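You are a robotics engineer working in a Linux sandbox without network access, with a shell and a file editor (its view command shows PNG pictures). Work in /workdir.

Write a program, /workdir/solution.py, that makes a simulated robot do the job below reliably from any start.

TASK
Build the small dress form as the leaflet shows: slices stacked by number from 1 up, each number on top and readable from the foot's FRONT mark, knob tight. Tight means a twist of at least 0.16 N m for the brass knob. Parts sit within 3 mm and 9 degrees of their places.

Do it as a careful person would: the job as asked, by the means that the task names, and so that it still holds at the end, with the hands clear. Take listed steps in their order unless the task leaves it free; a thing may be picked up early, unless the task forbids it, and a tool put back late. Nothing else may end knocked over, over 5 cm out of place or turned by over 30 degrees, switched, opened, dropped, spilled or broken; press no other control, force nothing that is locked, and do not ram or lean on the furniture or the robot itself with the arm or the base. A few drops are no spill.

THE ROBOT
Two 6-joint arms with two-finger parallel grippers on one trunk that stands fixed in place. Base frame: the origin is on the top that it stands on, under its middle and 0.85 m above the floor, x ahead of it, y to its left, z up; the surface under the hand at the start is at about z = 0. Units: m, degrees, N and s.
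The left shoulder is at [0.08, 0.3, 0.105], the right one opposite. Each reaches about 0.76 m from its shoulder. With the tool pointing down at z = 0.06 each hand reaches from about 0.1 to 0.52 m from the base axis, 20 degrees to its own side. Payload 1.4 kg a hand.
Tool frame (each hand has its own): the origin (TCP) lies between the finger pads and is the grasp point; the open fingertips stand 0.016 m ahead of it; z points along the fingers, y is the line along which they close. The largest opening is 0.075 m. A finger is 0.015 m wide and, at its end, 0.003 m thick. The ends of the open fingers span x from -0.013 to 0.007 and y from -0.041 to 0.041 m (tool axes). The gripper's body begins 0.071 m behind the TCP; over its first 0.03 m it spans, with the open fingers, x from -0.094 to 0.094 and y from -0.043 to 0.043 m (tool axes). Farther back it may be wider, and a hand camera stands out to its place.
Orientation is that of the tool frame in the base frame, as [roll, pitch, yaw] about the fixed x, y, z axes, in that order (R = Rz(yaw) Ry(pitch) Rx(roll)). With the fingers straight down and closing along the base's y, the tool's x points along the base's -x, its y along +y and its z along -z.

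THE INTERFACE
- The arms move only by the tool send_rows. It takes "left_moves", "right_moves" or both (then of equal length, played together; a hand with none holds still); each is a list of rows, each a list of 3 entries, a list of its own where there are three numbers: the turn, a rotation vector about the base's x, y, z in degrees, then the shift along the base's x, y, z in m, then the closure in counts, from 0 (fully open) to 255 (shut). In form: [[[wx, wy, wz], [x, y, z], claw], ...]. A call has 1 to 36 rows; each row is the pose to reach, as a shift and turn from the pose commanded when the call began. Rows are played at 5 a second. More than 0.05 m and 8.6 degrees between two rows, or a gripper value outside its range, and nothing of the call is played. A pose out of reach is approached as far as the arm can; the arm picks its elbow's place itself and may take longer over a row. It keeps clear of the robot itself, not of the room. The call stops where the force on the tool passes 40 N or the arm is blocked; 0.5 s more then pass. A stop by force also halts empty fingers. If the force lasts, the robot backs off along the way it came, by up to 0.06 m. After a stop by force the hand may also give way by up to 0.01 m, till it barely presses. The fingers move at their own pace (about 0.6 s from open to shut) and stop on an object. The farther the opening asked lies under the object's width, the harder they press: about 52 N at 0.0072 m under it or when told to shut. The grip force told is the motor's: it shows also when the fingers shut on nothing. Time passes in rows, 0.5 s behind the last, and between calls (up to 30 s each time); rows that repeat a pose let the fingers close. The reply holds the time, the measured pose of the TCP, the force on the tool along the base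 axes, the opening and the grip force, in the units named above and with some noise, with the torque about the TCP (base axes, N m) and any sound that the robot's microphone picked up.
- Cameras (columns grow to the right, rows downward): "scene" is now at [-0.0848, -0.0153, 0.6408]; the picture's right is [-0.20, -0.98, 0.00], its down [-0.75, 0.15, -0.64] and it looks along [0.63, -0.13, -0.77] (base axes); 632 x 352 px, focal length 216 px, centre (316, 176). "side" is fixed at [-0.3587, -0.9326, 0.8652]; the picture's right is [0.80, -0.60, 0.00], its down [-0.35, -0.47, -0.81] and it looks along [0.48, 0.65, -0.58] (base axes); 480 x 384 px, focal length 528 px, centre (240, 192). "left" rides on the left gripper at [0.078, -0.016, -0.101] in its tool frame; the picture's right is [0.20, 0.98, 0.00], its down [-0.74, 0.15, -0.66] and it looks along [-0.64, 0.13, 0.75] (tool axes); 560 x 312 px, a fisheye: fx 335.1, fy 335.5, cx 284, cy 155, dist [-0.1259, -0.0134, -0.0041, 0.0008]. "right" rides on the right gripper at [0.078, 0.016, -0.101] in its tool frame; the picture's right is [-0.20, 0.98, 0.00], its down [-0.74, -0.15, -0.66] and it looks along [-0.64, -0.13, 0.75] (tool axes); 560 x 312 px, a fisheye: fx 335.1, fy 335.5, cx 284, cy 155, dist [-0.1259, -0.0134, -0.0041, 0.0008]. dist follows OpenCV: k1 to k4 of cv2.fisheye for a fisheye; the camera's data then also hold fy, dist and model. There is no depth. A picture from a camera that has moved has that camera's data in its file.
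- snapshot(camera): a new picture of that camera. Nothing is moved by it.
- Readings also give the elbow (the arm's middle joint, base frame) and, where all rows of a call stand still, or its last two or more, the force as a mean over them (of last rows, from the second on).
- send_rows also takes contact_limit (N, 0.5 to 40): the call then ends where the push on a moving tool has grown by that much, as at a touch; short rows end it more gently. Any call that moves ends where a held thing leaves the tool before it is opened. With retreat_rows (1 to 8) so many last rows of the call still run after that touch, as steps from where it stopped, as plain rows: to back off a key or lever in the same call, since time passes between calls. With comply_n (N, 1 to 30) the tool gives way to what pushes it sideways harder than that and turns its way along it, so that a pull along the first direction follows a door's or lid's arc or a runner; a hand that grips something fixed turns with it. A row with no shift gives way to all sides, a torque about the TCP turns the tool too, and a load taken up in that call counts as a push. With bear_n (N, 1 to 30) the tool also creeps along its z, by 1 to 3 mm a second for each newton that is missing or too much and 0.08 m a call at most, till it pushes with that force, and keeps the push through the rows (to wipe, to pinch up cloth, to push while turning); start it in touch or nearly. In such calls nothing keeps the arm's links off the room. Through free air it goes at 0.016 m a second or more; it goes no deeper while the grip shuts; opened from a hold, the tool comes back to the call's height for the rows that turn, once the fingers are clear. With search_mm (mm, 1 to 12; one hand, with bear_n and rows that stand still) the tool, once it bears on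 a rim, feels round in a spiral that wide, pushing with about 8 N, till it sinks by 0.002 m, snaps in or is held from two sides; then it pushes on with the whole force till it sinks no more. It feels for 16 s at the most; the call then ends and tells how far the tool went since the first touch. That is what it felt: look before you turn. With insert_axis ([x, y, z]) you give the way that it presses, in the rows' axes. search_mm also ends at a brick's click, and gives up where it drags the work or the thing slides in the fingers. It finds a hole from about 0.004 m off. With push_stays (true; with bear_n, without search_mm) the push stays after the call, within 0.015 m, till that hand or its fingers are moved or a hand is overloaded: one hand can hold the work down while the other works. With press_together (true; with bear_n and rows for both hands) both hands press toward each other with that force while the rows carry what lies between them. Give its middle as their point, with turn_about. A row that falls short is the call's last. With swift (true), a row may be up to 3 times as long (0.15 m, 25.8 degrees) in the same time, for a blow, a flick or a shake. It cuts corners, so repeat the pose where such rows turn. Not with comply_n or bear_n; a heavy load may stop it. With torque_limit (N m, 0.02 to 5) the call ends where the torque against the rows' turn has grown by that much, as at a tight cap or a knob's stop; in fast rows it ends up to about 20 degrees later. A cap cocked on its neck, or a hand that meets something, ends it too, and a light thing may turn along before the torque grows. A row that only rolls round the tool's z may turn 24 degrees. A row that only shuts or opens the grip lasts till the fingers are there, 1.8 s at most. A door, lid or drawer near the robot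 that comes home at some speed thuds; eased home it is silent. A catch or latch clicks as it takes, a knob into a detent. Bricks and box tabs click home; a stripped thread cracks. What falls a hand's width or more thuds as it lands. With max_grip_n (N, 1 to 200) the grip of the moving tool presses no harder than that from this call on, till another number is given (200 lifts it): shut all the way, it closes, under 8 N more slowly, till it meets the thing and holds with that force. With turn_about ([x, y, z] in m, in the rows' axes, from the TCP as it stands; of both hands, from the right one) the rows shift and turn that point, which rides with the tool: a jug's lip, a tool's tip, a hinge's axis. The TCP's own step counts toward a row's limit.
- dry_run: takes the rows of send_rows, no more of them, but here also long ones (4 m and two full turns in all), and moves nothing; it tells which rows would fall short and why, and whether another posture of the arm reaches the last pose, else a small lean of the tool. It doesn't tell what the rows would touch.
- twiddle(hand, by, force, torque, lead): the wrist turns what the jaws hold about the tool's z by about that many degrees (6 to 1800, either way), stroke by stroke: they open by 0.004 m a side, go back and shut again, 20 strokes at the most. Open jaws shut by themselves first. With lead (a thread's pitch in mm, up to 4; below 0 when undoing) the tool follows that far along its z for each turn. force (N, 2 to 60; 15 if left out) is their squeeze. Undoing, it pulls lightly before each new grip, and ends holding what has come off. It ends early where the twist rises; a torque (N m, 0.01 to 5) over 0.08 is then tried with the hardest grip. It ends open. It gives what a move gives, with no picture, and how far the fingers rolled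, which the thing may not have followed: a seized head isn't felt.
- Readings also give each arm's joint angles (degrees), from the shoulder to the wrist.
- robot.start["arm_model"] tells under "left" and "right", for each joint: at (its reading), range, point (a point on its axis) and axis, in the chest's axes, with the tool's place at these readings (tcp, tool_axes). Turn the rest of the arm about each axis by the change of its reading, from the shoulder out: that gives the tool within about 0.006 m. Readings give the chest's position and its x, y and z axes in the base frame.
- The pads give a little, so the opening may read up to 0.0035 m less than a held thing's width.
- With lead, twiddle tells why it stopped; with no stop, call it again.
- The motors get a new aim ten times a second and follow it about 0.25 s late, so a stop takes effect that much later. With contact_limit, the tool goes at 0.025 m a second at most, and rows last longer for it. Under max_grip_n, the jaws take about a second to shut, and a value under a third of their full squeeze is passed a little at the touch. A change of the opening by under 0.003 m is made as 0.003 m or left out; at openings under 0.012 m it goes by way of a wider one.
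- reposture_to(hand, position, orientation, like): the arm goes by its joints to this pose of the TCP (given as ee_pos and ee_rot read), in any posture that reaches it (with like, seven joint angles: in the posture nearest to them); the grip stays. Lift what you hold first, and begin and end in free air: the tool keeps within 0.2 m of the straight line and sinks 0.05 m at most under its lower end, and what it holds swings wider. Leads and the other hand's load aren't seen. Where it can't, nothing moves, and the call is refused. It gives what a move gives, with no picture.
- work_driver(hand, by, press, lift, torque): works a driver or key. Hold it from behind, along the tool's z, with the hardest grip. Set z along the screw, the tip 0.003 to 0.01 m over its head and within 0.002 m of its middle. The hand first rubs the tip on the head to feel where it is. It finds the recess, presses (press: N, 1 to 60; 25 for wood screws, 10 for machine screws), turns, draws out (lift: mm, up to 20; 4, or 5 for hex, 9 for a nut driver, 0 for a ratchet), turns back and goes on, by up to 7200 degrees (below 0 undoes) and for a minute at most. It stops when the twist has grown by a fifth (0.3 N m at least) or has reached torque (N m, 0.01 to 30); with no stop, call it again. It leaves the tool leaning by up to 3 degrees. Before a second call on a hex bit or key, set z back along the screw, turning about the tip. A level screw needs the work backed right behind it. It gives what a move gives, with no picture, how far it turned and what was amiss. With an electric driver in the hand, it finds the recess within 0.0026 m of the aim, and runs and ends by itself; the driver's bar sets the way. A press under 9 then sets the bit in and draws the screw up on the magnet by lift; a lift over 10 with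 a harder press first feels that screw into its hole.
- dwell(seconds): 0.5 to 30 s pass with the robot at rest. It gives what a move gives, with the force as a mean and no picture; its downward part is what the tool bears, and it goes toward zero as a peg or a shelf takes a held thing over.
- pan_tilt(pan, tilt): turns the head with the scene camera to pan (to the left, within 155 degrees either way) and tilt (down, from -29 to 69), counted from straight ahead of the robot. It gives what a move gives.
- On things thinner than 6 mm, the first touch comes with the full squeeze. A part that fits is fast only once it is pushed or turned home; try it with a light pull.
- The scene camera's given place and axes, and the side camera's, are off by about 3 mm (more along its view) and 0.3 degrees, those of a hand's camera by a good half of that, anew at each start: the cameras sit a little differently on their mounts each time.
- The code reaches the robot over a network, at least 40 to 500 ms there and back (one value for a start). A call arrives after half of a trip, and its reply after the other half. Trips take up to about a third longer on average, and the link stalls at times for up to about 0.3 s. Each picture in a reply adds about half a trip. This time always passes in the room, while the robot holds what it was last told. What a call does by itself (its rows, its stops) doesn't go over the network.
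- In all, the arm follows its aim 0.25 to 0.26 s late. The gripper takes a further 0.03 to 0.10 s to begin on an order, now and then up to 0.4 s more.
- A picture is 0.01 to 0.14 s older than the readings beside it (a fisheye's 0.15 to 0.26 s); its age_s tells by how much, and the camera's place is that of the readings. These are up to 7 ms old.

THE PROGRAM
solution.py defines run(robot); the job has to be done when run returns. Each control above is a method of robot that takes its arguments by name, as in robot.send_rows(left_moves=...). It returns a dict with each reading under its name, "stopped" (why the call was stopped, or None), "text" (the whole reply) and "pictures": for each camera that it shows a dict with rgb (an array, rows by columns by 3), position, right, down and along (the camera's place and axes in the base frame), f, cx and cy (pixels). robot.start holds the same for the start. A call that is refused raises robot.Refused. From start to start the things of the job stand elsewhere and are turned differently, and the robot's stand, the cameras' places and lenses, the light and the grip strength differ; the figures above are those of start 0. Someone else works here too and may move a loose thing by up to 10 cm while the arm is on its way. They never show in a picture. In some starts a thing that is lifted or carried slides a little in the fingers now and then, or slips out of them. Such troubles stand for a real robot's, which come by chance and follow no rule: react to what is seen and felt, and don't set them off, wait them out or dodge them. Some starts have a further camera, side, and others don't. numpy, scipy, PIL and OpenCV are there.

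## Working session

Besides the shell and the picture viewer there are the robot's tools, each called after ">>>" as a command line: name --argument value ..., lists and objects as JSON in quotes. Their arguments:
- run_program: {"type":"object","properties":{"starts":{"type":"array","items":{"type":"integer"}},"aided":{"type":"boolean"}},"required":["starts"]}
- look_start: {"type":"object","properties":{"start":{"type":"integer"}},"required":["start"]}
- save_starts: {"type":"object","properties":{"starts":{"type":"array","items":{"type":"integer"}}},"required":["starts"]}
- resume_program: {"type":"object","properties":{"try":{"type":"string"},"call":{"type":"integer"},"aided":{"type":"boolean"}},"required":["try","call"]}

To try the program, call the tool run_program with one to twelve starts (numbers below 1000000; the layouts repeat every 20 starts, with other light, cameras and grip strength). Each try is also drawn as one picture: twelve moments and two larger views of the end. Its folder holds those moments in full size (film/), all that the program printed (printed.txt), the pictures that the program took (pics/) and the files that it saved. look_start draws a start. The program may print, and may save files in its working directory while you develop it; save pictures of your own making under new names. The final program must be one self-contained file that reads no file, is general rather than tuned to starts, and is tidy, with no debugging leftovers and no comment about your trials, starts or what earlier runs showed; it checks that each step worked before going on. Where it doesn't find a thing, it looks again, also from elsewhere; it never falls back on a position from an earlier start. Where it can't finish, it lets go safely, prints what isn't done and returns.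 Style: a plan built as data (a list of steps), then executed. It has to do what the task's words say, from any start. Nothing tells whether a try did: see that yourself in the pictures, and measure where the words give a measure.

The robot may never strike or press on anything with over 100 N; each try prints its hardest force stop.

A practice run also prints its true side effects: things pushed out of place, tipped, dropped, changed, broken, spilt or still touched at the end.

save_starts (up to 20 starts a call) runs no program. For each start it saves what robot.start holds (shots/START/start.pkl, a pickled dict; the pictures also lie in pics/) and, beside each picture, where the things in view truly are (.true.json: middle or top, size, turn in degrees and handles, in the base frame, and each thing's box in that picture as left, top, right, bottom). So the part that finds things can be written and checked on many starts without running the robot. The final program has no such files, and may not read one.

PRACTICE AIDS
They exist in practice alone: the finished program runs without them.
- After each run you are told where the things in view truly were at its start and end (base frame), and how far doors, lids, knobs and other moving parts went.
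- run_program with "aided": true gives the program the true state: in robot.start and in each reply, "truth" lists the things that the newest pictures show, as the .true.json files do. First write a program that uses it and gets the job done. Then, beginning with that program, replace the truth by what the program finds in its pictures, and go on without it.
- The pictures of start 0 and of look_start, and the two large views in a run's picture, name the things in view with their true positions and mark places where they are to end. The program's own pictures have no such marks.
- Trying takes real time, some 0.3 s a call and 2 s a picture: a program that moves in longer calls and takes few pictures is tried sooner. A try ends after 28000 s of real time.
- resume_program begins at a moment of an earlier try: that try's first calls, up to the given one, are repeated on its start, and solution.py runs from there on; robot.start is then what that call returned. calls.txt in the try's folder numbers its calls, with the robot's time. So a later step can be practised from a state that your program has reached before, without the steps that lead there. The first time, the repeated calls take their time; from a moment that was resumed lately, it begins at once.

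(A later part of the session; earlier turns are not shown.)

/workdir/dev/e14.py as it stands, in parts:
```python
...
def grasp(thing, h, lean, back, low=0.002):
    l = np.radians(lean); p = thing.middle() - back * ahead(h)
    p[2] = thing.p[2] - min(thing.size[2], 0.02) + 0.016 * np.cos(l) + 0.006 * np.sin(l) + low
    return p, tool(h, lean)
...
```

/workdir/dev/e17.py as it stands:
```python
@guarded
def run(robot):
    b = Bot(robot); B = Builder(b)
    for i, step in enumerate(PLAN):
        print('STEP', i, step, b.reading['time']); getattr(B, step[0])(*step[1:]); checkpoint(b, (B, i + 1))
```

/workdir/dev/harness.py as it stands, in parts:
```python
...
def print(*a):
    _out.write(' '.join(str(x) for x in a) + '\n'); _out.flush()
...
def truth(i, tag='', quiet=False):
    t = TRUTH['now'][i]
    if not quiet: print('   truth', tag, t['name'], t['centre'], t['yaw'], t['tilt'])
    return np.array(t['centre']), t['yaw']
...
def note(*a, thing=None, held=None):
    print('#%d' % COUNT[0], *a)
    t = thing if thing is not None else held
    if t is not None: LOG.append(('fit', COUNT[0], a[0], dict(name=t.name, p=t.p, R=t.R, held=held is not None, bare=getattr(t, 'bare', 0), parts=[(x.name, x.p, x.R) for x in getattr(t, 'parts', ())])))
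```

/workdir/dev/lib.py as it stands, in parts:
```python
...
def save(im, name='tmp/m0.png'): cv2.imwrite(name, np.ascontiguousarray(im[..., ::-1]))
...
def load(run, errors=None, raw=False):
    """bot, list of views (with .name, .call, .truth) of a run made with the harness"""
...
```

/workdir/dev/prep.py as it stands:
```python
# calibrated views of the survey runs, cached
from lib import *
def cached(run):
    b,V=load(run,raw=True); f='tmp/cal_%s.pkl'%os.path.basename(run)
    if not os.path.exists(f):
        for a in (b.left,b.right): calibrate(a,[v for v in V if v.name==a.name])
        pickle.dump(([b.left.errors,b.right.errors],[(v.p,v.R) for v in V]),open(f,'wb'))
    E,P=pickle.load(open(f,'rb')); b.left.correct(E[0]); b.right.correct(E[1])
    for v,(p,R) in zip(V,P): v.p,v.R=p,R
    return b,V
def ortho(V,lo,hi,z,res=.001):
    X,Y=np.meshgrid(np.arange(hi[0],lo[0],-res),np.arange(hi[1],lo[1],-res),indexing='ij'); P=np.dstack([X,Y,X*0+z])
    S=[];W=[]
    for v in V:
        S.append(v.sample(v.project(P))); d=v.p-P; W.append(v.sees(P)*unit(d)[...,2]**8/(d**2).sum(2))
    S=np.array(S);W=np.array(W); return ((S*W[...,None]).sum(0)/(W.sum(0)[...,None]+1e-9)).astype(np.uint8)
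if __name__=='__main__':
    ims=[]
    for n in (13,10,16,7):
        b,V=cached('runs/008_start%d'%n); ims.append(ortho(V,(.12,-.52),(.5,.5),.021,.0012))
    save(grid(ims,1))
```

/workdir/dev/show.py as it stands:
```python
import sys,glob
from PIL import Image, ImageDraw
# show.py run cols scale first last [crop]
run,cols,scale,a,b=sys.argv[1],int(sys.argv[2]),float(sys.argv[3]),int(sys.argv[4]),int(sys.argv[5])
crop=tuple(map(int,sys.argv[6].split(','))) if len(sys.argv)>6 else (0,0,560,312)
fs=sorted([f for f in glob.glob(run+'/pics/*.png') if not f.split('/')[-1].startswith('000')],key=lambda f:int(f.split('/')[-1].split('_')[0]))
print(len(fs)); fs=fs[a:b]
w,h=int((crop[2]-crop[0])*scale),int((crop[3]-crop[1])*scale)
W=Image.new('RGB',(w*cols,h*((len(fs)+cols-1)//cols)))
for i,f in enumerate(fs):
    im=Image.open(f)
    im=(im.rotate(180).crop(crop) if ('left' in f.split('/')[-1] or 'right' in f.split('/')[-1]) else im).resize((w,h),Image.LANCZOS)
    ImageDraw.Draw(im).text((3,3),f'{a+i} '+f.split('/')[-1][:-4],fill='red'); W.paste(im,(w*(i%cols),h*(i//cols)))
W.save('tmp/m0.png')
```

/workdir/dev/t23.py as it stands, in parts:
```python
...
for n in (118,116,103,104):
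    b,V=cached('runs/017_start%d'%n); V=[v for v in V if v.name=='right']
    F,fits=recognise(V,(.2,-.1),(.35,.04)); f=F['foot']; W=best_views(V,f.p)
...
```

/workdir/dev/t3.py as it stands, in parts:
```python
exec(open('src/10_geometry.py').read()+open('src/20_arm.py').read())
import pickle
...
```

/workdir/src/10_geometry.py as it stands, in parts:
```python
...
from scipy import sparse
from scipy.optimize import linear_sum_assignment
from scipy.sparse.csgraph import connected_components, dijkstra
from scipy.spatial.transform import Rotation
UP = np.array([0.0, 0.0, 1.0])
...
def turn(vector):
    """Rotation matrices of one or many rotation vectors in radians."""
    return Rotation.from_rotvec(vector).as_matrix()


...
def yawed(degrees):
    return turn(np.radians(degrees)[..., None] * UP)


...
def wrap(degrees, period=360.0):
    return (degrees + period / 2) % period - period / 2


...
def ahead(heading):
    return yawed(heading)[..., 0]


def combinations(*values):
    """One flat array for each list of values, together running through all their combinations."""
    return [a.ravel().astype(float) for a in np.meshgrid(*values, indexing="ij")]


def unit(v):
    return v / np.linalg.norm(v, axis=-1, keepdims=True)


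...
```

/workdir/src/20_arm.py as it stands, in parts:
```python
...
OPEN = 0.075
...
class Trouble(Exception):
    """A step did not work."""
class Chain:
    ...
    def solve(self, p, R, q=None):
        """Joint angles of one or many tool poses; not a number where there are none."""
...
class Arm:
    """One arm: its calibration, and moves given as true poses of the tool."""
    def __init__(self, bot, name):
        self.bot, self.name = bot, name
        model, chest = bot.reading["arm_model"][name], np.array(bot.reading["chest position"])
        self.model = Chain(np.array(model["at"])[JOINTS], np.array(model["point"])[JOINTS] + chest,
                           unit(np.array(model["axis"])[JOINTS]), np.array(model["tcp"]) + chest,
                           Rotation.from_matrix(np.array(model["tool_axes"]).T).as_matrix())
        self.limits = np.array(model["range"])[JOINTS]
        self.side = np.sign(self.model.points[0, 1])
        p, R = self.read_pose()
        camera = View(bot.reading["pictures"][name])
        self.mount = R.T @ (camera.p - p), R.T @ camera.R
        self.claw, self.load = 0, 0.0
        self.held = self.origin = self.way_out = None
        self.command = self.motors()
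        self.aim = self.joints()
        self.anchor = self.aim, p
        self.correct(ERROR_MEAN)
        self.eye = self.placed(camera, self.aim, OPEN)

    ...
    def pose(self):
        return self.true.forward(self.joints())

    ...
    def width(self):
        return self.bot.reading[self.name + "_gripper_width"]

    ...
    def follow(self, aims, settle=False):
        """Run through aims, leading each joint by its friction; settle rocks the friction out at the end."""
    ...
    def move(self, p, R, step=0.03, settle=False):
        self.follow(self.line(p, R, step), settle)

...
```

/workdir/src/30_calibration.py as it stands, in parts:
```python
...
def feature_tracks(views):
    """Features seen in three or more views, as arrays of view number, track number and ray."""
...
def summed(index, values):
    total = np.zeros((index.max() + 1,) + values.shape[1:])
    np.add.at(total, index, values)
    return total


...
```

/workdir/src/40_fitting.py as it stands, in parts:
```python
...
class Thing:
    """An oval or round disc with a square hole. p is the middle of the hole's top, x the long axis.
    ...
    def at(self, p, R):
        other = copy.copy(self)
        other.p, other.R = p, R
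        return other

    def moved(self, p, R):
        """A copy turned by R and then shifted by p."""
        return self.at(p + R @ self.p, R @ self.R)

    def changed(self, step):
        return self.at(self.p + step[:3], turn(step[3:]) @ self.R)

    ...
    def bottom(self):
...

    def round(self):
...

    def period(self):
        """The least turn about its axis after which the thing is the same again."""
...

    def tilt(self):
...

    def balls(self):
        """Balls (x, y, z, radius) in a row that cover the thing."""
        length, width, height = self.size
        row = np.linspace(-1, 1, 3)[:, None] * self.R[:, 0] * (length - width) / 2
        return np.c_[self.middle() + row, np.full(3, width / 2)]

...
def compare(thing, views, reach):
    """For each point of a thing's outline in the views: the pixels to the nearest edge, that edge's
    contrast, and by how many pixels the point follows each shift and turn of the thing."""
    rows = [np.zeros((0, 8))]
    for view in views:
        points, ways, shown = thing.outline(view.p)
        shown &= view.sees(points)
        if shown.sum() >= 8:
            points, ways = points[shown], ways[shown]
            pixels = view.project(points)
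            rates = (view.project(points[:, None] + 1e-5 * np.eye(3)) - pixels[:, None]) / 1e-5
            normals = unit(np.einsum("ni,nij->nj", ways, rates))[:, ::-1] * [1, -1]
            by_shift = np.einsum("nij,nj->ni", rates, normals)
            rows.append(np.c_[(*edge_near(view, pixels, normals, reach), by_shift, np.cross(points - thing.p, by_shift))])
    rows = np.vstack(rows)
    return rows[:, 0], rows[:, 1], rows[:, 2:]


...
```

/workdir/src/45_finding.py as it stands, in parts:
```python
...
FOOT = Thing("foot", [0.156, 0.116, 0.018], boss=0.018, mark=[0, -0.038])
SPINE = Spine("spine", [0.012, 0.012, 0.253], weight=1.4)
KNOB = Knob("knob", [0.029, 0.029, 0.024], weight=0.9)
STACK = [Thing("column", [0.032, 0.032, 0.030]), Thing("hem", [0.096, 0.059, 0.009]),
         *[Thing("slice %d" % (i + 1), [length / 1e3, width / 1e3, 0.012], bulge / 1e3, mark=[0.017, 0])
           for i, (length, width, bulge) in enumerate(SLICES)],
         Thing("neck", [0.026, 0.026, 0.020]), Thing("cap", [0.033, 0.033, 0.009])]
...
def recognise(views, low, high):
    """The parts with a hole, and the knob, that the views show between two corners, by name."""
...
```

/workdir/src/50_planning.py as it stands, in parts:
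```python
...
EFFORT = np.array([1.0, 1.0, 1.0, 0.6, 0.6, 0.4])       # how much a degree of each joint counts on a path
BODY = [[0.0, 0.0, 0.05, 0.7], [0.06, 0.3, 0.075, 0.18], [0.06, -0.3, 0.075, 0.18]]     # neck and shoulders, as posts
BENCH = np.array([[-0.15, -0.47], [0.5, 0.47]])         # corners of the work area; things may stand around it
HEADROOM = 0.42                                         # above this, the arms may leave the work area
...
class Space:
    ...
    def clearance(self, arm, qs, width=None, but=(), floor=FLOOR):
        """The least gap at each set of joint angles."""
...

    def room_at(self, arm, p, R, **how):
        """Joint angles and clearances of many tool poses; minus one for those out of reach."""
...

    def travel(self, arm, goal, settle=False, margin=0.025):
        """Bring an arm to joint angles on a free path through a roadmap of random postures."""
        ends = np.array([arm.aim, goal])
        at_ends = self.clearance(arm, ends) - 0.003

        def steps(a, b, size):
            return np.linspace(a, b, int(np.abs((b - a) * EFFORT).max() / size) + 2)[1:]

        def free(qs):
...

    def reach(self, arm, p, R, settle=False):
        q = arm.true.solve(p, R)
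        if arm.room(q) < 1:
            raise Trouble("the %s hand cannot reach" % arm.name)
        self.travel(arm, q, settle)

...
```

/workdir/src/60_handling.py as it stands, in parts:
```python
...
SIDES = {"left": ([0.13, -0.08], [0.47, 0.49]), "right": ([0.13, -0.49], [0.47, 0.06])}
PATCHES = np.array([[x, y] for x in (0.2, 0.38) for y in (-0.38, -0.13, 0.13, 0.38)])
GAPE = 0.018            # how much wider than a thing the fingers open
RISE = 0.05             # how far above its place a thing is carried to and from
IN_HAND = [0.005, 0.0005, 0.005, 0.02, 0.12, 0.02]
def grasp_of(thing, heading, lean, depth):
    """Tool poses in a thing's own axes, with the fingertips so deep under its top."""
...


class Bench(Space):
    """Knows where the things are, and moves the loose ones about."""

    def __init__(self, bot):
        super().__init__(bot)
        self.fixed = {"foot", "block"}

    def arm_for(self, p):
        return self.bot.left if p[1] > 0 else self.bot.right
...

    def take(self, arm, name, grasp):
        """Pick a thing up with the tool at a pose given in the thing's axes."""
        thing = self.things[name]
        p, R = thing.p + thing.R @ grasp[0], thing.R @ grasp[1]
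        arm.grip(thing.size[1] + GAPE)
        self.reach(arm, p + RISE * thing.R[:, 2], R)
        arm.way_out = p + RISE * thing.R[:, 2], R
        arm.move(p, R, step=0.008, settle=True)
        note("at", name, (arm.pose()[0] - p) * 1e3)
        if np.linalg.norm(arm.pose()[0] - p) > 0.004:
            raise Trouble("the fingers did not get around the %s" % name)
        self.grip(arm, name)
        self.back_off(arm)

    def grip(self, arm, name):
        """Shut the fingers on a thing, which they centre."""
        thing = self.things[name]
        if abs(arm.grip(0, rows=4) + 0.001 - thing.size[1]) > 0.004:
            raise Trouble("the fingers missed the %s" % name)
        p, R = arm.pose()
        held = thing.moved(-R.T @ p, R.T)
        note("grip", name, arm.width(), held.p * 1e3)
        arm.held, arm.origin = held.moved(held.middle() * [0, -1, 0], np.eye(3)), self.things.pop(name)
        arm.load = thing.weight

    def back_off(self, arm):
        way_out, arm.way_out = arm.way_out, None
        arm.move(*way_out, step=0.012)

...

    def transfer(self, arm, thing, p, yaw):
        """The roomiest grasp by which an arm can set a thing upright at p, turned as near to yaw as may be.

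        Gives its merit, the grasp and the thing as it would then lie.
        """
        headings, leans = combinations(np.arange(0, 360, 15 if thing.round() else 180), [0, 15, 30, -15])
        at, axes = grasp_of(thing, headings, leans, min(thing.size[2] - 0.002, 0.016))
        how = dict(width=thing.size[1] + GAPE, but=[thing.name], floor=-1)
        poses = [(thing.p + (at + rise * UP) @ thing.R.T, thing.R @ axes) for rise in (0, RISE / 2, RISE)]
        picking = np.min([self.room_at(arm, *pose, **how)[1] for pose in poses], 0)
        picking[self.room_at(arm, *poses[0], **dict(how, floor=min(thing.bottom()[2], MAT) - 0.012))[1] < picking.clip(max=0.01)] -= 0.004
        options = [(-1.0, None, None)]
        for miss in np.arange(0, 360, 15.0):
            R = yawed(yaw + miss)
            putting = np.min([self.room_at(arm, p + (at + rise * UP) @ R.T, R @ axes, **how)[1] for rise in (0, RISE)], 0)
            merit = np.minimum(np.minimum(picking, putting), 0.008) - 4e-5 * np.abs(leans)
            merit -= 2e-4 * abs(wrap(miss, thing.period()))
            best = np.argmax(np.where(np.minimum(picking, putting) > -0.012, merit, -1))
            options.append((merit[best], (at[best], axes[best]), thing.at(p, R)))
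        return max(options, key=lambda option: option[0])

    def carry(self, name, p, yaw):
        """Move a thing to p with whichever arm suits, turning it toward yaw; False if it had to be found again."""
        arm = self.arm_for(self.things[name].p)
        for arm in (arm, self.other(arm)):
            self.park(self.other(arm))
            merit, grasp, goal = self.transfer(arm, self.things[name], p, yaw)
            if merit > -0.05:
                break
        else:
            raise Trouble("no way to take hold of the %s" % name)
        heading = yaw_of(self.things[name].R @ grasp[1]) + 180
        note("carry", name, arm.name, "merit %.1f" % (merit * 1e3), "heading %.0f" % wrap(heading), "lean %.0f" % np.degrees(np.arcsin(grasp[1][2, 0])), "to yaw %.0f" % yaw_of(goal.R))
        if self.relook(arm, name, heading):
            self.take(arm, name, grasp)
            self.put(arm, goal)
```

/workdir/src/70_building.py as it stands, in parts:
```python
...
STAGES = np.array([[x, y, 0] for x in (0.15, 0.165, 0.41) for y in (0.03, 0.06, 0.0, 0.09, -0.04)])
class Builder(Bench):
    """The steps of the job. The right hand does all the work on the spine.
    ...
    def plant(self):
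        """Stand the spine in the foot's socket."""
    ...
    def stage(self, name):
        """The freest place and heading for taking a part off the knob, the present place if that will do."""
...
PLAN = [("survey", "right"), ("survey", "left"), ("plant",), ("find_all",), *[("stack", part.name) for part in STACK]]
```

```bash
cd /workdir; cat > dev/fake.py <<'E'
# kinematic dry run of the plan on surveyed layouts
import prep, lib, time, traceback
from prep import *
def things_of(run):
    f='tmp/things_%s.pkl'%run
    b,V=cached('runs/'+run)
    if not os.path.exists(f):
        F=recognise([v for v in V if v.name=='left'],*SIDES['left']); F.update(recognise([v for v in V if v.name=='right'],*SIDES['right']))
        pickle.dump({k:(t.p,t.R) for k,t in F.items()},open(f,'wb'))
    D=pickle.load(open(f,'rb')); T={t.name:t.at(*D[t.name]) for t in [FOOT,KNOB]+STACK if t.name in D}
    tr=V[-1].truth[1]; T['spine']=SPINE.at(np.r_[tr['centre'][:2],.261],yawed(tr['yaw'])); T['block']=Thing('block',[.05]*3).at(np.r_[tr['centre'][:2],.05],np.eye(3))
    return b,T
ROWS=[0]; LOW=[1]
def send(self,commands,**k): self.command=commands[-1]; ROWS[0]+=len(commands)+4; return True
def grip(self,width,rows=3,**k):
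    ROWS[0]+=7; self._w=width if width else self._want-.001; return self._w
def ffit(thing,views,spread,reaches=()):
    t=thing.changed(np.zeros(6)); t.support=.9; return t
_g=Bench.grip
def bgrip(self,arm,name): arm._want=self.things[name].size[1]; _g(self,arm,name)
def patch():
    Arm.send=send; Arm.grip=grip; Arm.joints=lambda s:s.aim; Arm.width=lambda s:getattr(s,'_w',.075); Arm.look=lambda s:copy.copy(s.eye); Bench.grip=bgrip
    lib.fit=ffit; lib.readable=lambda t,v:t
    lib.note=lambda *a,**k: print('   ',*a) if a[0] in SHOW else None
SHOW=('carry',)
if __name__=='__main__':
    L=[(run,)+things_of(run) for run in sys.argv[1:]]; patch()
    for run,b,T in L:
        B=Builder(b); B.things=T; B.unknown=[]; t=time.time(); ROWS[0]=0; print(run)
        try:
            for step in PLAN[2:]: getattr(B,step[0])(*step[1:])
        except Exception: print(step,traceback.format_exc())
        print('  cpu',time.time()-t,'sim',ROWS[0]/5)
E
python3 dev/fake.py 017_start103 017_start107 2>&1 | tail -70
```

```text
017_start103
    carry knob right merit 8.0 heading 75 lean 0 to yaw 0
    carry column right merit 8.0 heading 75 lean 0 to yaw -89
    carry hem right merit 8.0 heading -90 lean 0 to yaw -89
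    carry slice 1 left merit 8.0 heading -89 lean 0 to yaw -89
    carry slice 2 right merit -11.0 heading -90 lean -30 to yaw -29
    carry slice 2 left merit 8.0 heading -29 lean 0 to yaw -89
    carry slice 3 left merit 4.5 heading -89 lean 0 to yaw -89
    carry slice 4 left merit 8.0 heading -88 lean 0 to yaw -89
('stack', 'slice 4') Traceback (most recent call last):
  File "/workdir/dev/fake.py", line 31, in <module>
    for step in PLAN[2:]: getattr(B,step[0])(*step[1:])
                          ~~~~~~~~~~~~~~~~~~^^^^^^^^^^^
  File "/workdir/src/70_building.py", line 152, in stack
    self.fetch(name)
    ~~~~~~~~~~^^^^^^
  File "/workdir/src/70_building.py", line 143, in fetch
    self.lay_out(name)
    ~~~~~~~~~~~~^^^^^^
  File "/workdir/src/70_building.py", line 134, in lay_out
    elif self.relook(self.hand, name, heading):
         ~~~~~~~~~~~^^^^^^^^^^^^^^^^^^^^^^^^^^
  File "/workdir/src/60_handling.py", line 84, in relook
    self.travel(arm, qs[np.argmax(np.minimum(gaps, 0.012))])
    ~~~~~~~~~~~^^^^^^^^^^^^^^^^^^^^^^^^^^^^^^^^^^^^^^^^^^^^^
  File "/workdir/src/50_planning.py", line 82, in travel
    raise Trouble("no free path for the %s arm" % arm.name)
lib.Trouble: no free path for the right arm

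  cpu 30.613637447357178 sim 820.6
017_start107
('stack', 'column') Traceback (most recent call last):
  File "/workdir/dev/fake.py", line 31, in <module>
    for step in PLAN[2:]: getattr(B,step[0])(*step[1:])
                          ~~~~~~~~~~~~~~~~~~^^^^^^^^^^^
  File "/workdir/src/70_building.py", line 152, in stack
    self.fetch(name)
    ~~~~~~~~~~^^^^^^
  File "/workdir/src/70_building.py", line 143, in fetch
    self.lay_out(name)
    ~~~~~~~~~~~~^^^^^^
  File "/workdir/src/70_building.py", line 127, in lay_out
    self.carry("knob", place + knob.size[2] * UP, 0.0)
    ~~~~~~~~~~^^^^^^^^^^^^^^^^^^^^^^^^^^^^^^^^^^^^^^^^
  File "/workdir/src/60_handling.py", line 185, in carry
    raise Trouble("no way to take hold of the %s" % name)
lib.Trouble: no way to take hold of the knob

  cpu 5.985393047332764 sim 181.2
```

```bash
cd /workdir; cat > dev/t26.py <<'E'
from prep import *
P=[];C=[]
for n in (103,104,107,109,111,116,118):
  b,V=cached('runs/017_start%d'%n)
  for nm in ('left','right'):
    W=[v for v in V if v.name==nm]; seen,track,ray=feature_tracks(W)
    p,R=np.array([v.p for v in W]),np.array([v.R for v in W]); way=np.einsum('nij,nj->ni',R[seen],ray); off=np.eye(3)-way[:,:,None]*way[:,None,:]
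    A=summed(track,off); X=np.linalg.solve(A+1e-9*np.eye(3),summed(track,off@p[seen][...,None]))[...,0]
    res=np.linalg.norm(np.einsum('nij,nj->ni',off,X[track]-p[seen]),axis=1); ok=(summed(track,res)/np.bincount(track)<.0008)&(np.linalg.eigvalsh(A)[:,0]>.01)
    P.append(X[ok])
P=np.vstack(P); print(len(P))
im=np.full((700,1500,3),255,np.uint8)
for p in P[np.argsort(P[:,2])]:
    if p[2]>.024 : 
        c=cv2.applyColorMap(np.uint8([[min(p[2]/.25,1)*255]]),cv2.COLORMAP_JET)[0,0][::-1]
        cv2.circle(im,(int(750-p[1]*1000),int(720-p[0]*1000)),3,c.tolist(),-1)
cv2.rectangle(im,(750-470,720-500),(750+470,700),(0,0,0))
for k in range(-7,8): cv2.putText(im,'%.1f'%(k/10),(740-k*100,690),0,.4,(0,0,0))
for k in range(1,8): cv2.putText(im,'%.1f'%(k/10),(2,724-k*100),0,.4,(0,0,0))
save(im)
Q=P[(P[:,1]<-.46)&(P[:,1]>-.66)&(P[:,0]<.56)&(P[:,2]>.02)]; print((Q[np.argsort(-Q[:,1])]*1e3).round().astype(int).tolist()[::2])
E
python3 dev/t26.py; python3 dev/show.py runs/017_start107 4 0.62 24 36; cp tmp/m0.png tmp/m1.png; python3 dev/t26.py >/dev/null
```

```text
2173
[[328, -465, 21], [302, -475, 23], [428, -478, 30], [542, -480, 24], [323, -482, 42], [326, -483, 42], [431, -502, 178], [362, -528, 109]]
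36
```

View /workdir/tmp/m0.png

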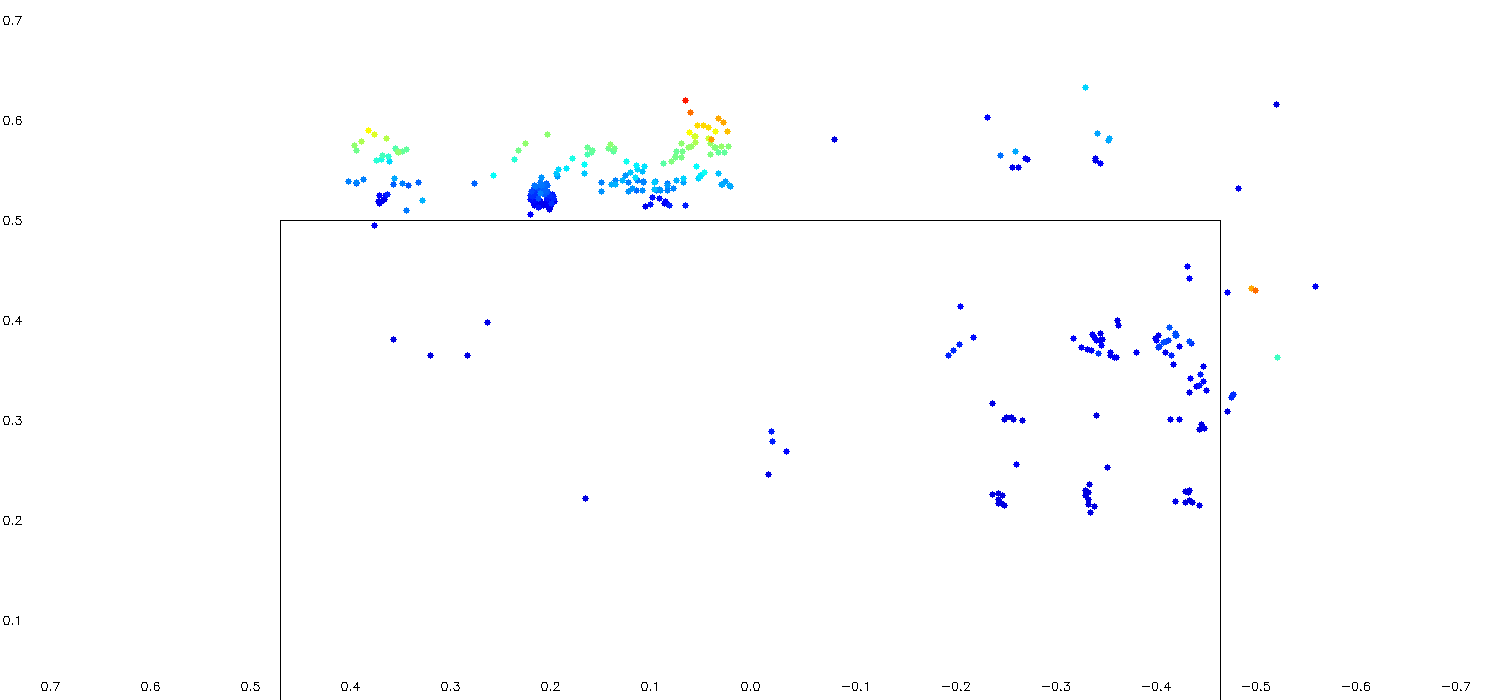

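View /workdir/tmp/m1.png

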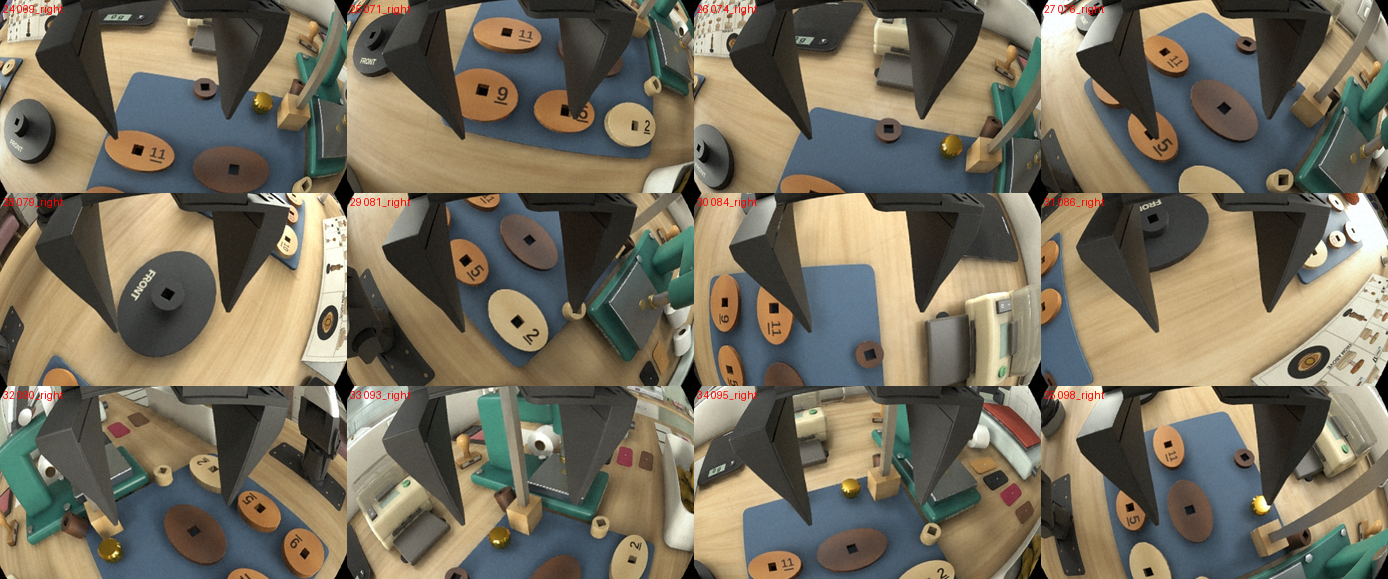

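```bash
cd /workdir; python3 - <<'E'
s=open('src/60_handling.py').read()
old=s[s.index("    def take(self"):s.index("    def back_off")]
new='''    def take(self, arm, name, grasp):
        """Pick a thing up with the tool at a pose given in the thing's axes."""
        thing = self.things[name]
        p, R = thing.p + thing.R @ grasp[0], thing.R @ grasp[1]
        arm.grip(thing.gape())
        self.reach(arm, p + RISE * rising(R), R)
        arm.way_out = p + RISE * rising(R), R
        arm.move(p, R, step=0.008, settle=True)
        note("at", name, (arm.pose()[0] - p) * 1e3)
        if np.linalg.norm(arm.pose()[0] - p) > 0.004:
            raise Trouble("the fingers did not get around the %s" % name)
        self.grip(arm, name)
        self.back_off(arm)

    def grip(self, arm, name):
        """Shut the fingers on a thing, which they centre and square up."""
        thing = self.things[name]
        if abs(arm.grip(0, rows=4) + 0.001 - thing.size[1]) > 0.004:
            raise Trouble("the fingers missed the %s" % name)
        p, R = arm.pose()
        held = thing.moved(-R.T @ p, R.T)
        note("grip", name, arm.width(), held.p * 1e3)
        square = turn(np.cross(held.R[:, 2], unit(held.R[:, 2] * [1, 0, 1])))
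        arm.held = held.moved(held.middle() * [1, 0, 1] - square @ held.middle(), square)
        arm.origin, arm.load = self.things.pop(name), thing.weight

'''
s=s.replace(old,new)
old=s[s.index("    def transfer(self"):s.index("    def carry(self")]
new='''    def transfer(self, arm, thing, p, yaw):
        """The roomiest grasp by which an arm can set a thing upright at p, turned as near to yaw as may be.

        Gives its merit, the grasp and the thing as it would then lie. A tall thing that leans may also be
        taken with level fingers, which right it as they shut.
        """
        leaning = thing.tilt() > 8
        headings, leans, righting = combinations(np.arange(0, 360, 15 if thing.round() else 180), [0, 15, 30, 42, -15],
                                                 [0, 1] if leaning and thing.size[2] > 0.015 else [0])
        at, axes = grasp_of(thing, headings, leans, min(thing.size[2] - 0.002, 0.016))
        roll = turn(-(righting * (ahead(headings + 90) @ thing.R[2]))[:, None] * ahead(headings))
        middle = -thing.size[2] / 2 * UP
        picks, turns = middle + np.einsum("nij,nj->ni", roll, at - middle), roll @ axes
        how = dict(width=thing.gape(), but=[thing.name])

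        def gaps(p, R, floor):
            heights = [(0, -1), (RISE / 2, -1), (RISE, -1), (0, floor - 0.008)]
            return np.min([self.room_at(arm, p + rise * rising(R), R, floor=z, **how)[1] for rise, z in heights], 0)

        picking = gaps(thing.p + picks @ thing.R.T, thing.R @ turns, 0.002 if leaning else thing.bottom()[2])
        merits = np.minimum(picking, 0.008) - 4e-5 * np.abs(leans) - 0.001 * righting
        best = np.argsort(-merits)[:24]
        options = []
        for miss in np.arange(0, 360, 15.0):
            R, off = yawed(yaw + miss), abs(wrap(miss, thing.period()))
            putting = gaps(p + at[best] @ R.T, R @ axes[best], p[2] - thing.size[2])
            total = merits[best] + np.minimum(putting - 0.005, 0) - 0.006 * (off > 0) - 4e-5 * off
            i = best[np.argmax(total)]
            options.append((total.max(), (picks[i], turns[i]), thing.at(p, R)))
        return max(options, key=lambda option: option[0])

'''
s=s.replace(old,new)
s=s.replace('''class Bench(Space):''','''def rising(R):
    """The way up that keeps between the fingers' planes."""
    return unit(UP - R[..., 1] * R[..., 2:, 1])


class Bench(Space):''')
s=s.replace("GAPE = 0.018            # how much wider than a thing the fingers open\n","")
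s=s.replace("arm.grip(thing.size[1] + GAPE)","arm.grip(thing.gape())")
s=s.replace("if merit > -0.05:","if merit > -0.025:")
s=s.replace('"lean %.0f" % np.degrees(np.arcsin(grasp[1][2, 0]))','"lean %.0f" % -np.degrees(np.arcsin((self.things[name].R @ grasp[1])[2, 0])), "roll %.0f" % np.degrees(np.arcsin((self.things[name].R @ grasp[1])[2, 1]))')
open('src/60_handling.py','w').write(s)
s=open('src/40_fitting.py').read()
s=s.replace('''    def balls(self):
        """Balls (x, y, z, radius) in a row''','''    def gape(self):
        """How wide the fingers open around the thing."""
        return min(self.size[1] + 0.018 + self.size[2] * np.sin(np.radians(self.tilt())) / 2, OPEN)

    def balls(self):
        """Balls (x, y, z, radius) in a row''')
open('src/40_fitting.py','w').write(s)
s=open('src/50_planning.py').read()
s=s.replace("[0.5, 0.47]])  ","[0.52, 0.47]]) ")
s=s.replace('''        raise Trouble("no free path''','''        note("stuck", ends, at_ends)
        raise Trouble("no free path''')
open('src/50_planning.py','w').write(s)
s=open('dev/fake.py').read()
s=s.replace("SHOW=('carry',)","SHOW=('carry','stuck')")
open('dev/fake.py','w').write(s)
E
(python3 dev/fake.py 017_start103 > tmp/a.txt 2>&1 &  python3 dev/fake.py 017_start107 > tmp/b.txt 2>&1; wait); cat tmp/a.txt tmp/b.txt | grep -v '^ *[~^]*$' | cut -c1-150
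```

```text
017_start103
    carry knob right merit 8.0 heading 45 lean 0 roll -0 to yaw 0
    carry column right merit 8.0 heading 45 lean 0 roll -0 to yaw -89
    carry hem right merit 8.0 heading -90 lean -0 roll -0 to yaw -89
    carry slice 1 left merit 8.0 heading -89 lean 0 roll 0 to yaw -89
    carry slice 2 right merit -4.4 heading -90 lean 30 roll 0 to yaw -29
    carry slice 2 left merit 8.0 heading -29 lean -0 roll 0 to yaw -89
    carry slice 3 left merit 4.5 heading -89 lean -0 roll 0 to yaw -89
    carry slice 4 left merit 8.0 heading -88 lean -0 roll 0 to yaw -89
    stuck [[ -0.95 -12.67 104.31  77.63  88.35  -1.88]
 [ 76.15  17.45  86.94  74.15  87.36 -15.99]] [0.07 0.03]
('stack', 'slice 4') Traceback (most recent call last):
  File "/workdir/dev/fake.py", line 31, in <module>
    for step in PLAN[2:]: getattr(B,step[0])(*step[1:])
  File "/workdir/src/70_building.py", line 152, in stack
    self.fetch(name)
  File "/workdir/src/70_building.py", line 143, in fetch
    self.lay_out(name)
  File "/workdir/src/70_building.py", line 134, in lay_out
    elif self.relook(self.hand, name, heading):
  File "/workdir/src/60_handling.py", line 88, in relook
    self.travel(arm, qs[np.argmax(np.minimum(gaps, 0.012))])
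  File "/workdir/src/50_planning.py", line 83, in travel
    raise Trouble("no free path for the %s arm" % arm.name)
lib.Trouble: no free path for the right arm
  cpu 35.59849739074707 sim 821.6
017_start107
('stack', 'column') Traceback (most recent call last):
  File "/workdir/dev/fake.py", line 31, in <module>
    for step in PLAN[2:]: getattr(B,step[0])(*step[1:])
  File "/workdir/src/70_building.py", line 152, in stack
    self.fetch(name)
  File "/workdir/src/70_building.py", line 143, in fetch
    self.lay_out(name)
  File "/workdir/src/70_building.py", line 127, in lay_out
    self.carry("knob", place + knob.size[2] * UP, 0.0)
  File "/workdir/src/60_handling.py", line 200, in carry
    raise Trouble("no way to take hold of the %s" % name)
lib.Trouble: no way to take hold of the knob
  cpu 5.880213260650635 sim 175.2
```

```bash
cd /workdir; python3 - <<'E'
s=open('src/50_planning.py').read()
old=s[s.index("    def travel(self"):s.index("    def reach(self")]
new='''    def route(self, arm, goal, margin):
        """A free path to joint angles, from two random trees that grow toward each other; None if they do not meet."""
        ends = np.array([arm.aim, goal])
        at_ends = self.clearance(arm, ends) - 0.003

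        def toward(a, b):
            """The free part of a straight path, and whether that is all of it."""
            qs = np.linspace(a, b, int(np.abs((b - a) * EFFORT).max() / 2) + 2)
            away = np.linalg.norm((qs[:, None] - ends) * EFFORT, axis=2)
            free = self.clearance(arm, qs) > np.minimum(margin, (at_ends + 0.0006 * away).min(1))
            return qs[:None if free.all() else max(free.argmin(), 1)], free.all()

        def grow(tree, target):
            path = min(tree, key=lambda path: np.linalg.norm((path[-1] - target) * EFFORT))
            qs, arrived = toward(path[-1], target)
            tree.append(np.vstack([path, qs[1:]]))
            return arrived

        trees, target = [[ends[:1]], [ends[1:]]], goal
        for attempt in range(300):
            first, second = trees[attempt % 2], trees[1 - attempt % 2]
            grow(first, target)
            if grow(second, first[-1][-1]):
                break
            target = ends[0] + self.chance.uniform(-0.2, 1.2) * (goal - ends[0])
            target = np.clip(target + self.chance.normal(size=6) * self.chance.uniform(5, 35), *arm.range)
        else:
            return None
        path = np.vstack([trees[0][-1], trees[1][-1][::-1]])
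        for _ in range(40 * (attempt > 0)):
            a, b = np.sort(self.chance.integers(len(path), size=2))
            qs, arrived = toward(path[a], path[b])
            path = np.vstack([path[:a], qs, path[b + 1:]]) if arrived else path
        return path

    def travel(self, arm, goal, settle=False):
        for margin in (0.025, 0.014):
            path = self.route(arm, goal, margin)
            if path is not None:
                return arm.follow([*path[2:-1:2], goal], settle)
        note("stuck", arm.aim, goal, self.clearance(arm, np.array([arm.aim, goal])))
        raise Trouble("no free path for the %s arm" % arm.name)

'''
s=s.replace(old,new)
open('src/50_planning.py','w').write(s)
s=open('src/20_arm.py').read()
s=s.replace('''        self.side = np.sign''','''        self.range = self.limits[:, 0] + [5, 5, 5, 5, 25, 5], self.limits[:, 1] - [5, 5, 5, 5, 25, 5]
        self.side = np.sign''')
open('src/20_arm.py','w').write(s)
s=open('src/10_geometry.py').read()
s=s.replace("from scipy.optimize import linear_sum_assignment\n","").replace("connected_components, dijkstra","connected_components")
open('src/10_geometry.py','w').write(s)
E
cat > dev/t27.py <<'E'
from fake import *
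b,T=things_of('017_start107'); patch(); B=Builder(b); B.things=T; B.unknown=[]
print({k:(t.p*1e3).round().tolist() for k,t in T.items()})
B.plant(); print(B.stage('column')); print(B.transfer(b.right,T['knob'],STAGES[0]+[0,0,.024],0.)[0])
E
python3 dev/t27.py; python3 dev/fake.py 017_start103 | cut -c1-150
```

```text
{'foot': [272.0, -23.0, 33.0], 'knob': [403.0, -378.0, 30.0], 'hem': [306.0, -347.0, 15.0], 'slice 1': [304.0, 290.0, 19.0], 'slice 2': [221.0, -416.0, 18.0], 'slice 3': [387.0, 382.0, 19.0], 'slice 4': [221.0, 188.0, 19.0], 'slice 5': [223.0, -319.0, 18.0], 'slice 6': [222.0, 277.0, 19.0], 'slice 7': [306.0, 390.0, 20.0], 'slice 8': [307.0, 186.0, 19.0], 'slice 9': [226.0, -226.0, 18.0], 'slice 10': [390.0, 190.0, 19.0], 'slice 11': [305.0, -234.0, 19.0], 'slice 12': [221.0, 376.0, 20.0], 'slice 13': [387.0, 285.0, 19.0], 'neck': [286.0, -455.0, 26.0], 'cap': [416.0, -294.0, 16.0], 'spine': [390.0, -427.0, 261.0], 'block': [390.0, -427.0, 50.0]}
(array([0.15, 0.03, 0.  ]), np.float64(92.86737469578307))
0.008
017_start103
    carry knob right merit 8.0 heading 45 lean 0 roll -0 to yaw 0
    carry column right merit 8.0 heading 45 lean 0 roll -0 to yaw -89
    carry hem right merit 8.0 heading -90 lean -0 roll -0 to yaw -89
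    carry slice 1 left merit 8.0 heading -89 lean 0 roll 0 to yaw -89
    carry slice 2 right merit -4.4 heading -90 lean 30 roll 0 to yaw -29
    carry slice 2 left merit 8.0 heading -29 lean -0 roll 0 to yaw -89
    carry slice 3 left merit 4.5 heading -89 lean -0 roll 0 to yaw -89
    carry slice 4 left merit 8.0 heading -88 lean -0 roll 0 to yaw -89
    carry slice 5 right merit 8.0 heading 90 lean 0 roll 0 to yaw -89
    carry slice 6 left merit 8.0 heading -89 lean -0 roll 0 to yaw -89
    carry slice 7 left merit 0.8 heading -89 lean -15 roll 0 to yaw -104
    carry slice 7 left merit 8.0 heading -104 lean -0 roll 0 to yaw -89
    carry slice 8 left merit 8.0 heading -89 lean -0 roll 0 to yaw -89
    carry slice 9 right merit 0.2 heading 0 lean -0 roll 0 to yaw -44
    carry slice 9 left merit 8.0 heading -44 lean -0 roll 0 to yaw -89
    carry slice 10 left merit 8.0 heading 65 lean 0 roll 0 to yaw -89
    carry slice 11 right merit 8.0 heading 90 lean 0 roll 0 to yaw -89
    carry slice 12 left merit 8.0 heading -89 lean -0 roll 0 to yaw -89
    carry slice 13 left merit 8.0 heading -89 lean -0 roll 0 to yaw -89
    carry neck right merit 7.7 heading 30 lean 0 roll -0 to yaw 91
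    carry cap right merit 6.3 heading 3 lean 20 roll 1 to yaw 91
  cpu 49.026124238967896 sim 2328.6
```

```bash
cd /workdir; sed -i 's/\[0.52, 0.47\]\])/[0.52, 0.49]])/' src/50_planning.py; python3 - <<'E'
s=open('dev/fake.py').read()
s=s.replace("    return b,T\n","""    if 'column' not in T:
        R=turn(np.radians([0,26,0]))@yawed(25.); T['column']=STACK[0].at(V[-1].truth[2]['centre']+.015*R[:,2],R)
    return b,T
""")
open('dev/fake.py','w').write(s)
E
(python3 dev/fake.py 017_start107 017_start116 017_start104 > tmp/a.txt 2>&1 &  python3 dev/fake.py 017_start118 017_start109 017_start111 > tmp/b.txt 2>&1; wait); cat tmp/a.txt tmp/b.txt | grep -v '^ *[~^]*$' | grep -v 'merit 8.0' | cut -c1-150
cat src/*.py dev/harness.py dev/e17.py > solution.py
```

```text
017_start107
    carry column right merit -9.3 heading -80 lean 38 roll -1 to yaw -177
    carry slice 2 right merit -4.6 heading -90 lean 30 roll 0 to yaw 138
    carry slice 2 left merit -1.0 heading -42 lean 15 roll 0 to yaw -147
    carry slice 2 left merit 7.4 heading -147 lean 15 roll 0 to yaw -87
    carry neck right merit 0.9 heading -80 lean 42 roll 0 to yaw -177
  cpu 54.88257360458374 sim 2275.2
017_start116
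    carry column right merit -6.0 heading -108 lean 42 roll 0 to yaw -179
    carry slice 2 right merit -5.2 heading -90 lean 30 roll -0 to yaw 61
    carry slice 2 left merit -1.0 heading -119 lean 15 roll 0 to yaw -149
    carry slice 2 left merit 7.4 heading -149 lean 15 roll 0 to yaw -89
('stack', 'slice 5') Traceback (most recent call last):
  File "/workdir/dev/fake.py", line 33, in <module>
    for step in PLAN[2:]: getattr(B,step[0])(*step[1:])
  File "/workdir/src/70_building.py", line 152, in stack
    self.fetch(name)
  File "/workdir/src/70_building.py", line 143, in fetch
    self.lay_out(name)
  File "/workdir/src/70_building.py", line 131, in lay_out
    self.carry(name, self.things["knob"].p + part.size[2] * UP, yaw)
  File "/workdir/src/60_handling.py", line 200, in carry
    raise Trouble("no way to take hold of the %s" % name)
lib.Trouble: no way to take hold of the slice 5
  cpu 24.874762773513794 sim 992.0
017_start104
    carry slice 2 right merit -5.2 heading -90 lean 30 roll 0 to yaw 61
    carry slice 2 left merit -1.0 heading -119 lean 15 roll 0 to yaw -149
    carry slice 2 left merit 7.4 heading -149 lean 15 roll 0 to yaw -89
    carry neck right merit -11.3 heading -107 lean 42 roll 0 to yaw -179
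  cpu 53.258718490600586 sim 2280.2
017_start118
    carry column right merit 6.4 heading 117 lean -4 roll 1 to yaw -88
    carry slice 2 right merit -4.6 heading -90 lean 30 roll -0 to yaw 137
    carry slice 2 left merit -1.0 heading -43 lean 15 roll 0 to yaw -148
    carry slice 2 left merit 7.4 heading -148 lean 15 roll 0 to yaw -88
    carry slice 10 left merit 0.2 heading 2 lean 0 roll -0 to yaw -133
    carry slice 10 left merit 7.4 heading -133 lean 15 roll 0 to yaw -88
    carry neck right merit -4.4 heading -54 lean 42 roll -0 to yaw -178
  cpu 54.93759727478027 sim 2312.2
017_start109
    carry slice 2 right merit -4.6 heading -87 lean 29 roll -0 to yaw 135
    carry slice 2 left merit -1.0 heading -45 lean 15 roll 0 to yaw -150
    carry slice 2 left merit 7.4 heading -150 lean 15 roll 0 to yaw -90
    carry slice 13 left merit 0.2 heading 1 lean -0 roll 0 to yaw -135
    carry slice 13 left merit 7.4 heading -135 lean 15 roll 0 to yaw -90
    carry neck right merit -0.2 heading -16 lean 31 roll -0 to yaw 90
    carry cap right merit 6.3 heading -96 lean 42 roll -1 to yaw 180
  cpu 52.63220477104187 sim 2384.0
017_start111
    carry slice 2 right merit -4.6 heading -90 lean 30 roll -0 to yaw 136
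    carry slice 2 left merit -1.0 heading -44 lean 15 roll 0 to yaw -149
    carry slice 2 left merit 7.4 heading -149 lean 15 roll 0 to yaw -89
    carry neck right merit -7.8 heading -122 lean 42 roll 1 to yaw -179
  cpu 50.74585747718811 sim 2265.6
```

>>> run_program --starts '[13,103,118]' --aided true

```text
start 13: the program ran to its end; ended at 1303 s after 484 calls; force stops 0; side effects: df slice4 is still touched; picture: runs/018_start13/film.png
truly, at the start (base frame, m): dress form foot middle [0.274, -0.029, 0.018], turned -84.0 degrees; square spine middle [0.39, -0.427, 0.142], turned -90.0 degrees; thick column middle [0.364, -0.231, 0.023], turned 23.0 degrees; oval hem plate middle [0.305, -0.347, 0.013], turned -90.0 degrees; plywood slice middle [0.305, 0.289, 0.014], turned -90.0 degrees; plywood slice middle [0.222, -0.414, 0.014], turned -90.0 degrees; plywood slice middle [0.388, 0.38, 0.014], turned -90.0 degrees; plywood slice middle [0.222, 0.187, 0.014], turned -90.0 degrees; plywood slice middle [0.222, -0.317, 0.014], turned -90.0 degrees; plywood slice middle [0.222, 0.276, 0.014], turned -90.0 degrees; plywood slice middle [0.305, 0.389, 0.014], turned -90.0 degrees; plywood slice middle [0.305, 0.185, 0.014], turned -90.0 degrees; plywood slice middle [0.222, -0.225, 0.014], turned -90.0 degrees; plywood slice middle [0.388, 0.189, 0.014], turned -90.0 degrees; plywood slice middle [0.305, -0.234, 0.014], turned -90.0 degrees; plywood slice middle [0.222, 0.374, 0.014], turned -90.0 degrees
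truly, at the end (base frame, m): dress form foot middle [0.274, -0.029, 0.018], turned -84.0 degrees; square spine middle [0.274, -0.026, 0.142], turned 6.0 degrees; thick column middle [0.274, -0.028, 0.051], turned -174.0 degrees; oval hem plate middle [0.274, -0.028, 0.07], turned 97.0 degrees; plywood slice middle [0.275, -0.027, 0.081], turned -84.0 degrees; plywood slice middle [0.276, -0.027, 0.093], turned -84.0 degrees; plywood slice middle [0.276, -0.027, 0.105], turned -84.0 degrees; plywood slice middle [0.273, -0.023, 0.286], turned -85.0 degrees; plywood slice middle [0.222, -0.318, 0.014], turned -90.0 degrees; plywood slice middle [0.222, 0.275, 0.014], turned -90.0 degrees; plywood slice middle [0.305, 0.388, 0.014], turned -90.0 degrees; plywood slice middle [0.305, 0.185, 0.014], turned -90.0 degrees; plywood slice middle [0.222, -0.225, 0.014], turned -90.0 degrees; plywood slice middle [0.388, 0.189, 0.014], turned -90.0 degrees; plywood slice middle [0.305, -0.234, 0.014], turned -90.0 degrees; plywood slice middle [0.222, 0.374, 0.014], turned -90.0 degrees

start 103: the program ran to its end; ended at 456 s after 174 calls; force stops 0; side effects: df hem is still touched; picture: runs/018_start103/film.png
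truly, at the start (base frame, m): dress form foot middle [0.274, -0.038, 0.018], turned -92.0 degrees; square spine middle [0.39, -0.427, 0.142], turned -90.0 degrees; thick column middle [0.39, -0.222, 0.023], turned -90.0 degrees; oval hem plate middle [0.305, -0.347, 0.013], turned -90.0 degrees; plywood slice middle [0.305, 0.289, 0.014], turned -90.0 degrees; plywood slice middle [0.222, -0.414, 0.014], turned -90.0 degrees; plywood slice middle [0.388, 0.38, 0.014], turned -90.0 degrees; plywood slice middle [0.222, 0.187, 0.014], turned -90.0 degrees; plywood slice middle [0.222, -0.317, 0.014], turned -90.0 degrees; plywood slice middle [0.222, 0.276, 0.014], turned -90.0 degrees; plywood slice middle [0.305, 0.389, 0.014], turned -90.0 degrees; plywood slice middle [0.305, 0.185, 0.014], turned -90.0 degrees; plywood slice middle [0.227, -0.212, 0.014], turned 0.0 degrees; plywood slice middle [0.404, 0.172, 0.014], turned 64.0 degrees; plywood slice middle [0.305, -0.234, 0.014], turned -90.0 degrees; plywood slice middle [0.222, 0.374, 0.014], turned -90.0 degrees
truly, at the end (base frame, m): dress form foot middle [0.274, -0.038, 0.018], turned -92.0 degrees; square spine middle [0.274, -0.039, 0.142], turned -2.0 degrees; thick column middle [0.274, -0.039, 0.051], turned 88.0 degrees; oval hem plate middle [0.365, -0.344, 0.013], turned -90.0 degrees; plywood slice middle [0.305, 0.289, 0.014], turned -90.0 degrees; plywood slice middle [0.222, -0.415, 0.014], turned -90.0 degrees; plywood slice middle [0.388, 0.38, 0.014], turned -90.0 degrees; plywood slice middle [0.222, 0.187, 0.014], turned -90.0 degrees; plywood slice middle [0.222, -0.318, 0.014], turned -90.0 degrees; plywood slice middle [0.222, 0.276, 0.014], turned -90.0 degrees; plywood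 slice middle [0.305, 0.389, 0.014], turned -90.0 degrees; plywood slice middle [0.305, 0.185, 0.014], turned -90.0 degrees; plywood slice middle [0.227, -0.212, 0.014], turned 0.0 degrees; plywood slice middle [0.404, 0.172, 0.014], turned 64.0 degrees; plywood slice middle [0.305, -0.234, 0.014], turned -90.0 degrees; plywood slice middle [0.222, 0.374, 0.014], turned -90.0 degrees

start 118: the program ran to its end; ended at 316 s after 114 calls; force stops 0; side effects: df spine is still touched; picture: runs/018_start118/film.png
truly, at the start (base frame, m): dress form foot middle [0.285, -0.02, 0.018], turned -90.0 degrees; square spine middle [0.39, -0.427, 0.142], turned -90.0 degrees; thick column middle [0.439, -0.285, 0.02], turned 18.0 degrees; oval hem plate middle [0.305, -0.347, 0.013], turned -90.0 degrees; plywood slice middle [0.305, 0.289, 0.014], turned -90.0 degrees; plywood slice middle [0.222, -0.414, 0.014], turned -90.0 degrees; plywood slice middle [0.388, 0.38, 0.014], turned -90.0 degrees; plywood slice middle [0.222, 0.187, 0.014], turned -90.0 degrees; plywood slice middle [0.222, -0.317, 0.014], turned -90.0 degrees; plywood slice middle [0.222, 0.276, 0.014], turned -90.0 degrees; plywood slice middle [0.305, 0.389, 0.014], turned -90.0 degrees; plywood slice middle [0.305, 0.185, 0.014], turned -90.0 degrees; plywood slice middle [0.222, -0.225, 0.014], turned -90.0 degrees; plywood slice middle [0.401, 0.193, 0.014], turned -177.0 degrees; plywood slice middle [0.305, -0.234, 0.014], turned -90.0 degrees; plywood slice middle [0.222, 0.374, 0.014], turned -90.0 degrees
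truly, at the end (base frame, m): dress form foot middle [0.285, -0.02, 0.018], turned -90.0 degrees; square spine middle [0.289, -0.016, 0.177], turned 0.0 degrees; thick column middle [0.439, -0.285, 0.02], turned 18.0 degrees; oval hem plate middle [0.305, -0.347, 0.013], turned -90.0 degrees; plywood slice middle [0.305, 0.289, 0.014], turned -90.0 degrees; plywood slice middle [0.222, -0.415, 0.014], turned -90.0 degrees; plywood slice middle [0.388, 0.38, 0.014], turned -90.0 degrees; plywood slice middle [0.222, 0.187, 0.014], turned -90.0 degrees; plywood slice middle [0.222, -0.318, 0.014], turned -90.0 degrees; plywood slice middle [0.222, 0.276, 0.014], turned -90.0 degrees; plywood slice middle [0.305, 0.389, 0.014], turned -90.0 degrees; plywood slice middle [0.305, 0.185, 0.014], turned -90.0 degrees; plywood slice middle [0.222, -0.225, 0.014], turned -90.0 degrees; plywood slice middle [0.401, 0.193, 0.014], turned -177.0 degrees; plywood slice middle [0.305, -0.234, 0.014], turned -90.0 degrees; plywood slice middle [0.222, 0.374, 0.014], turned -90.0 degrees
```

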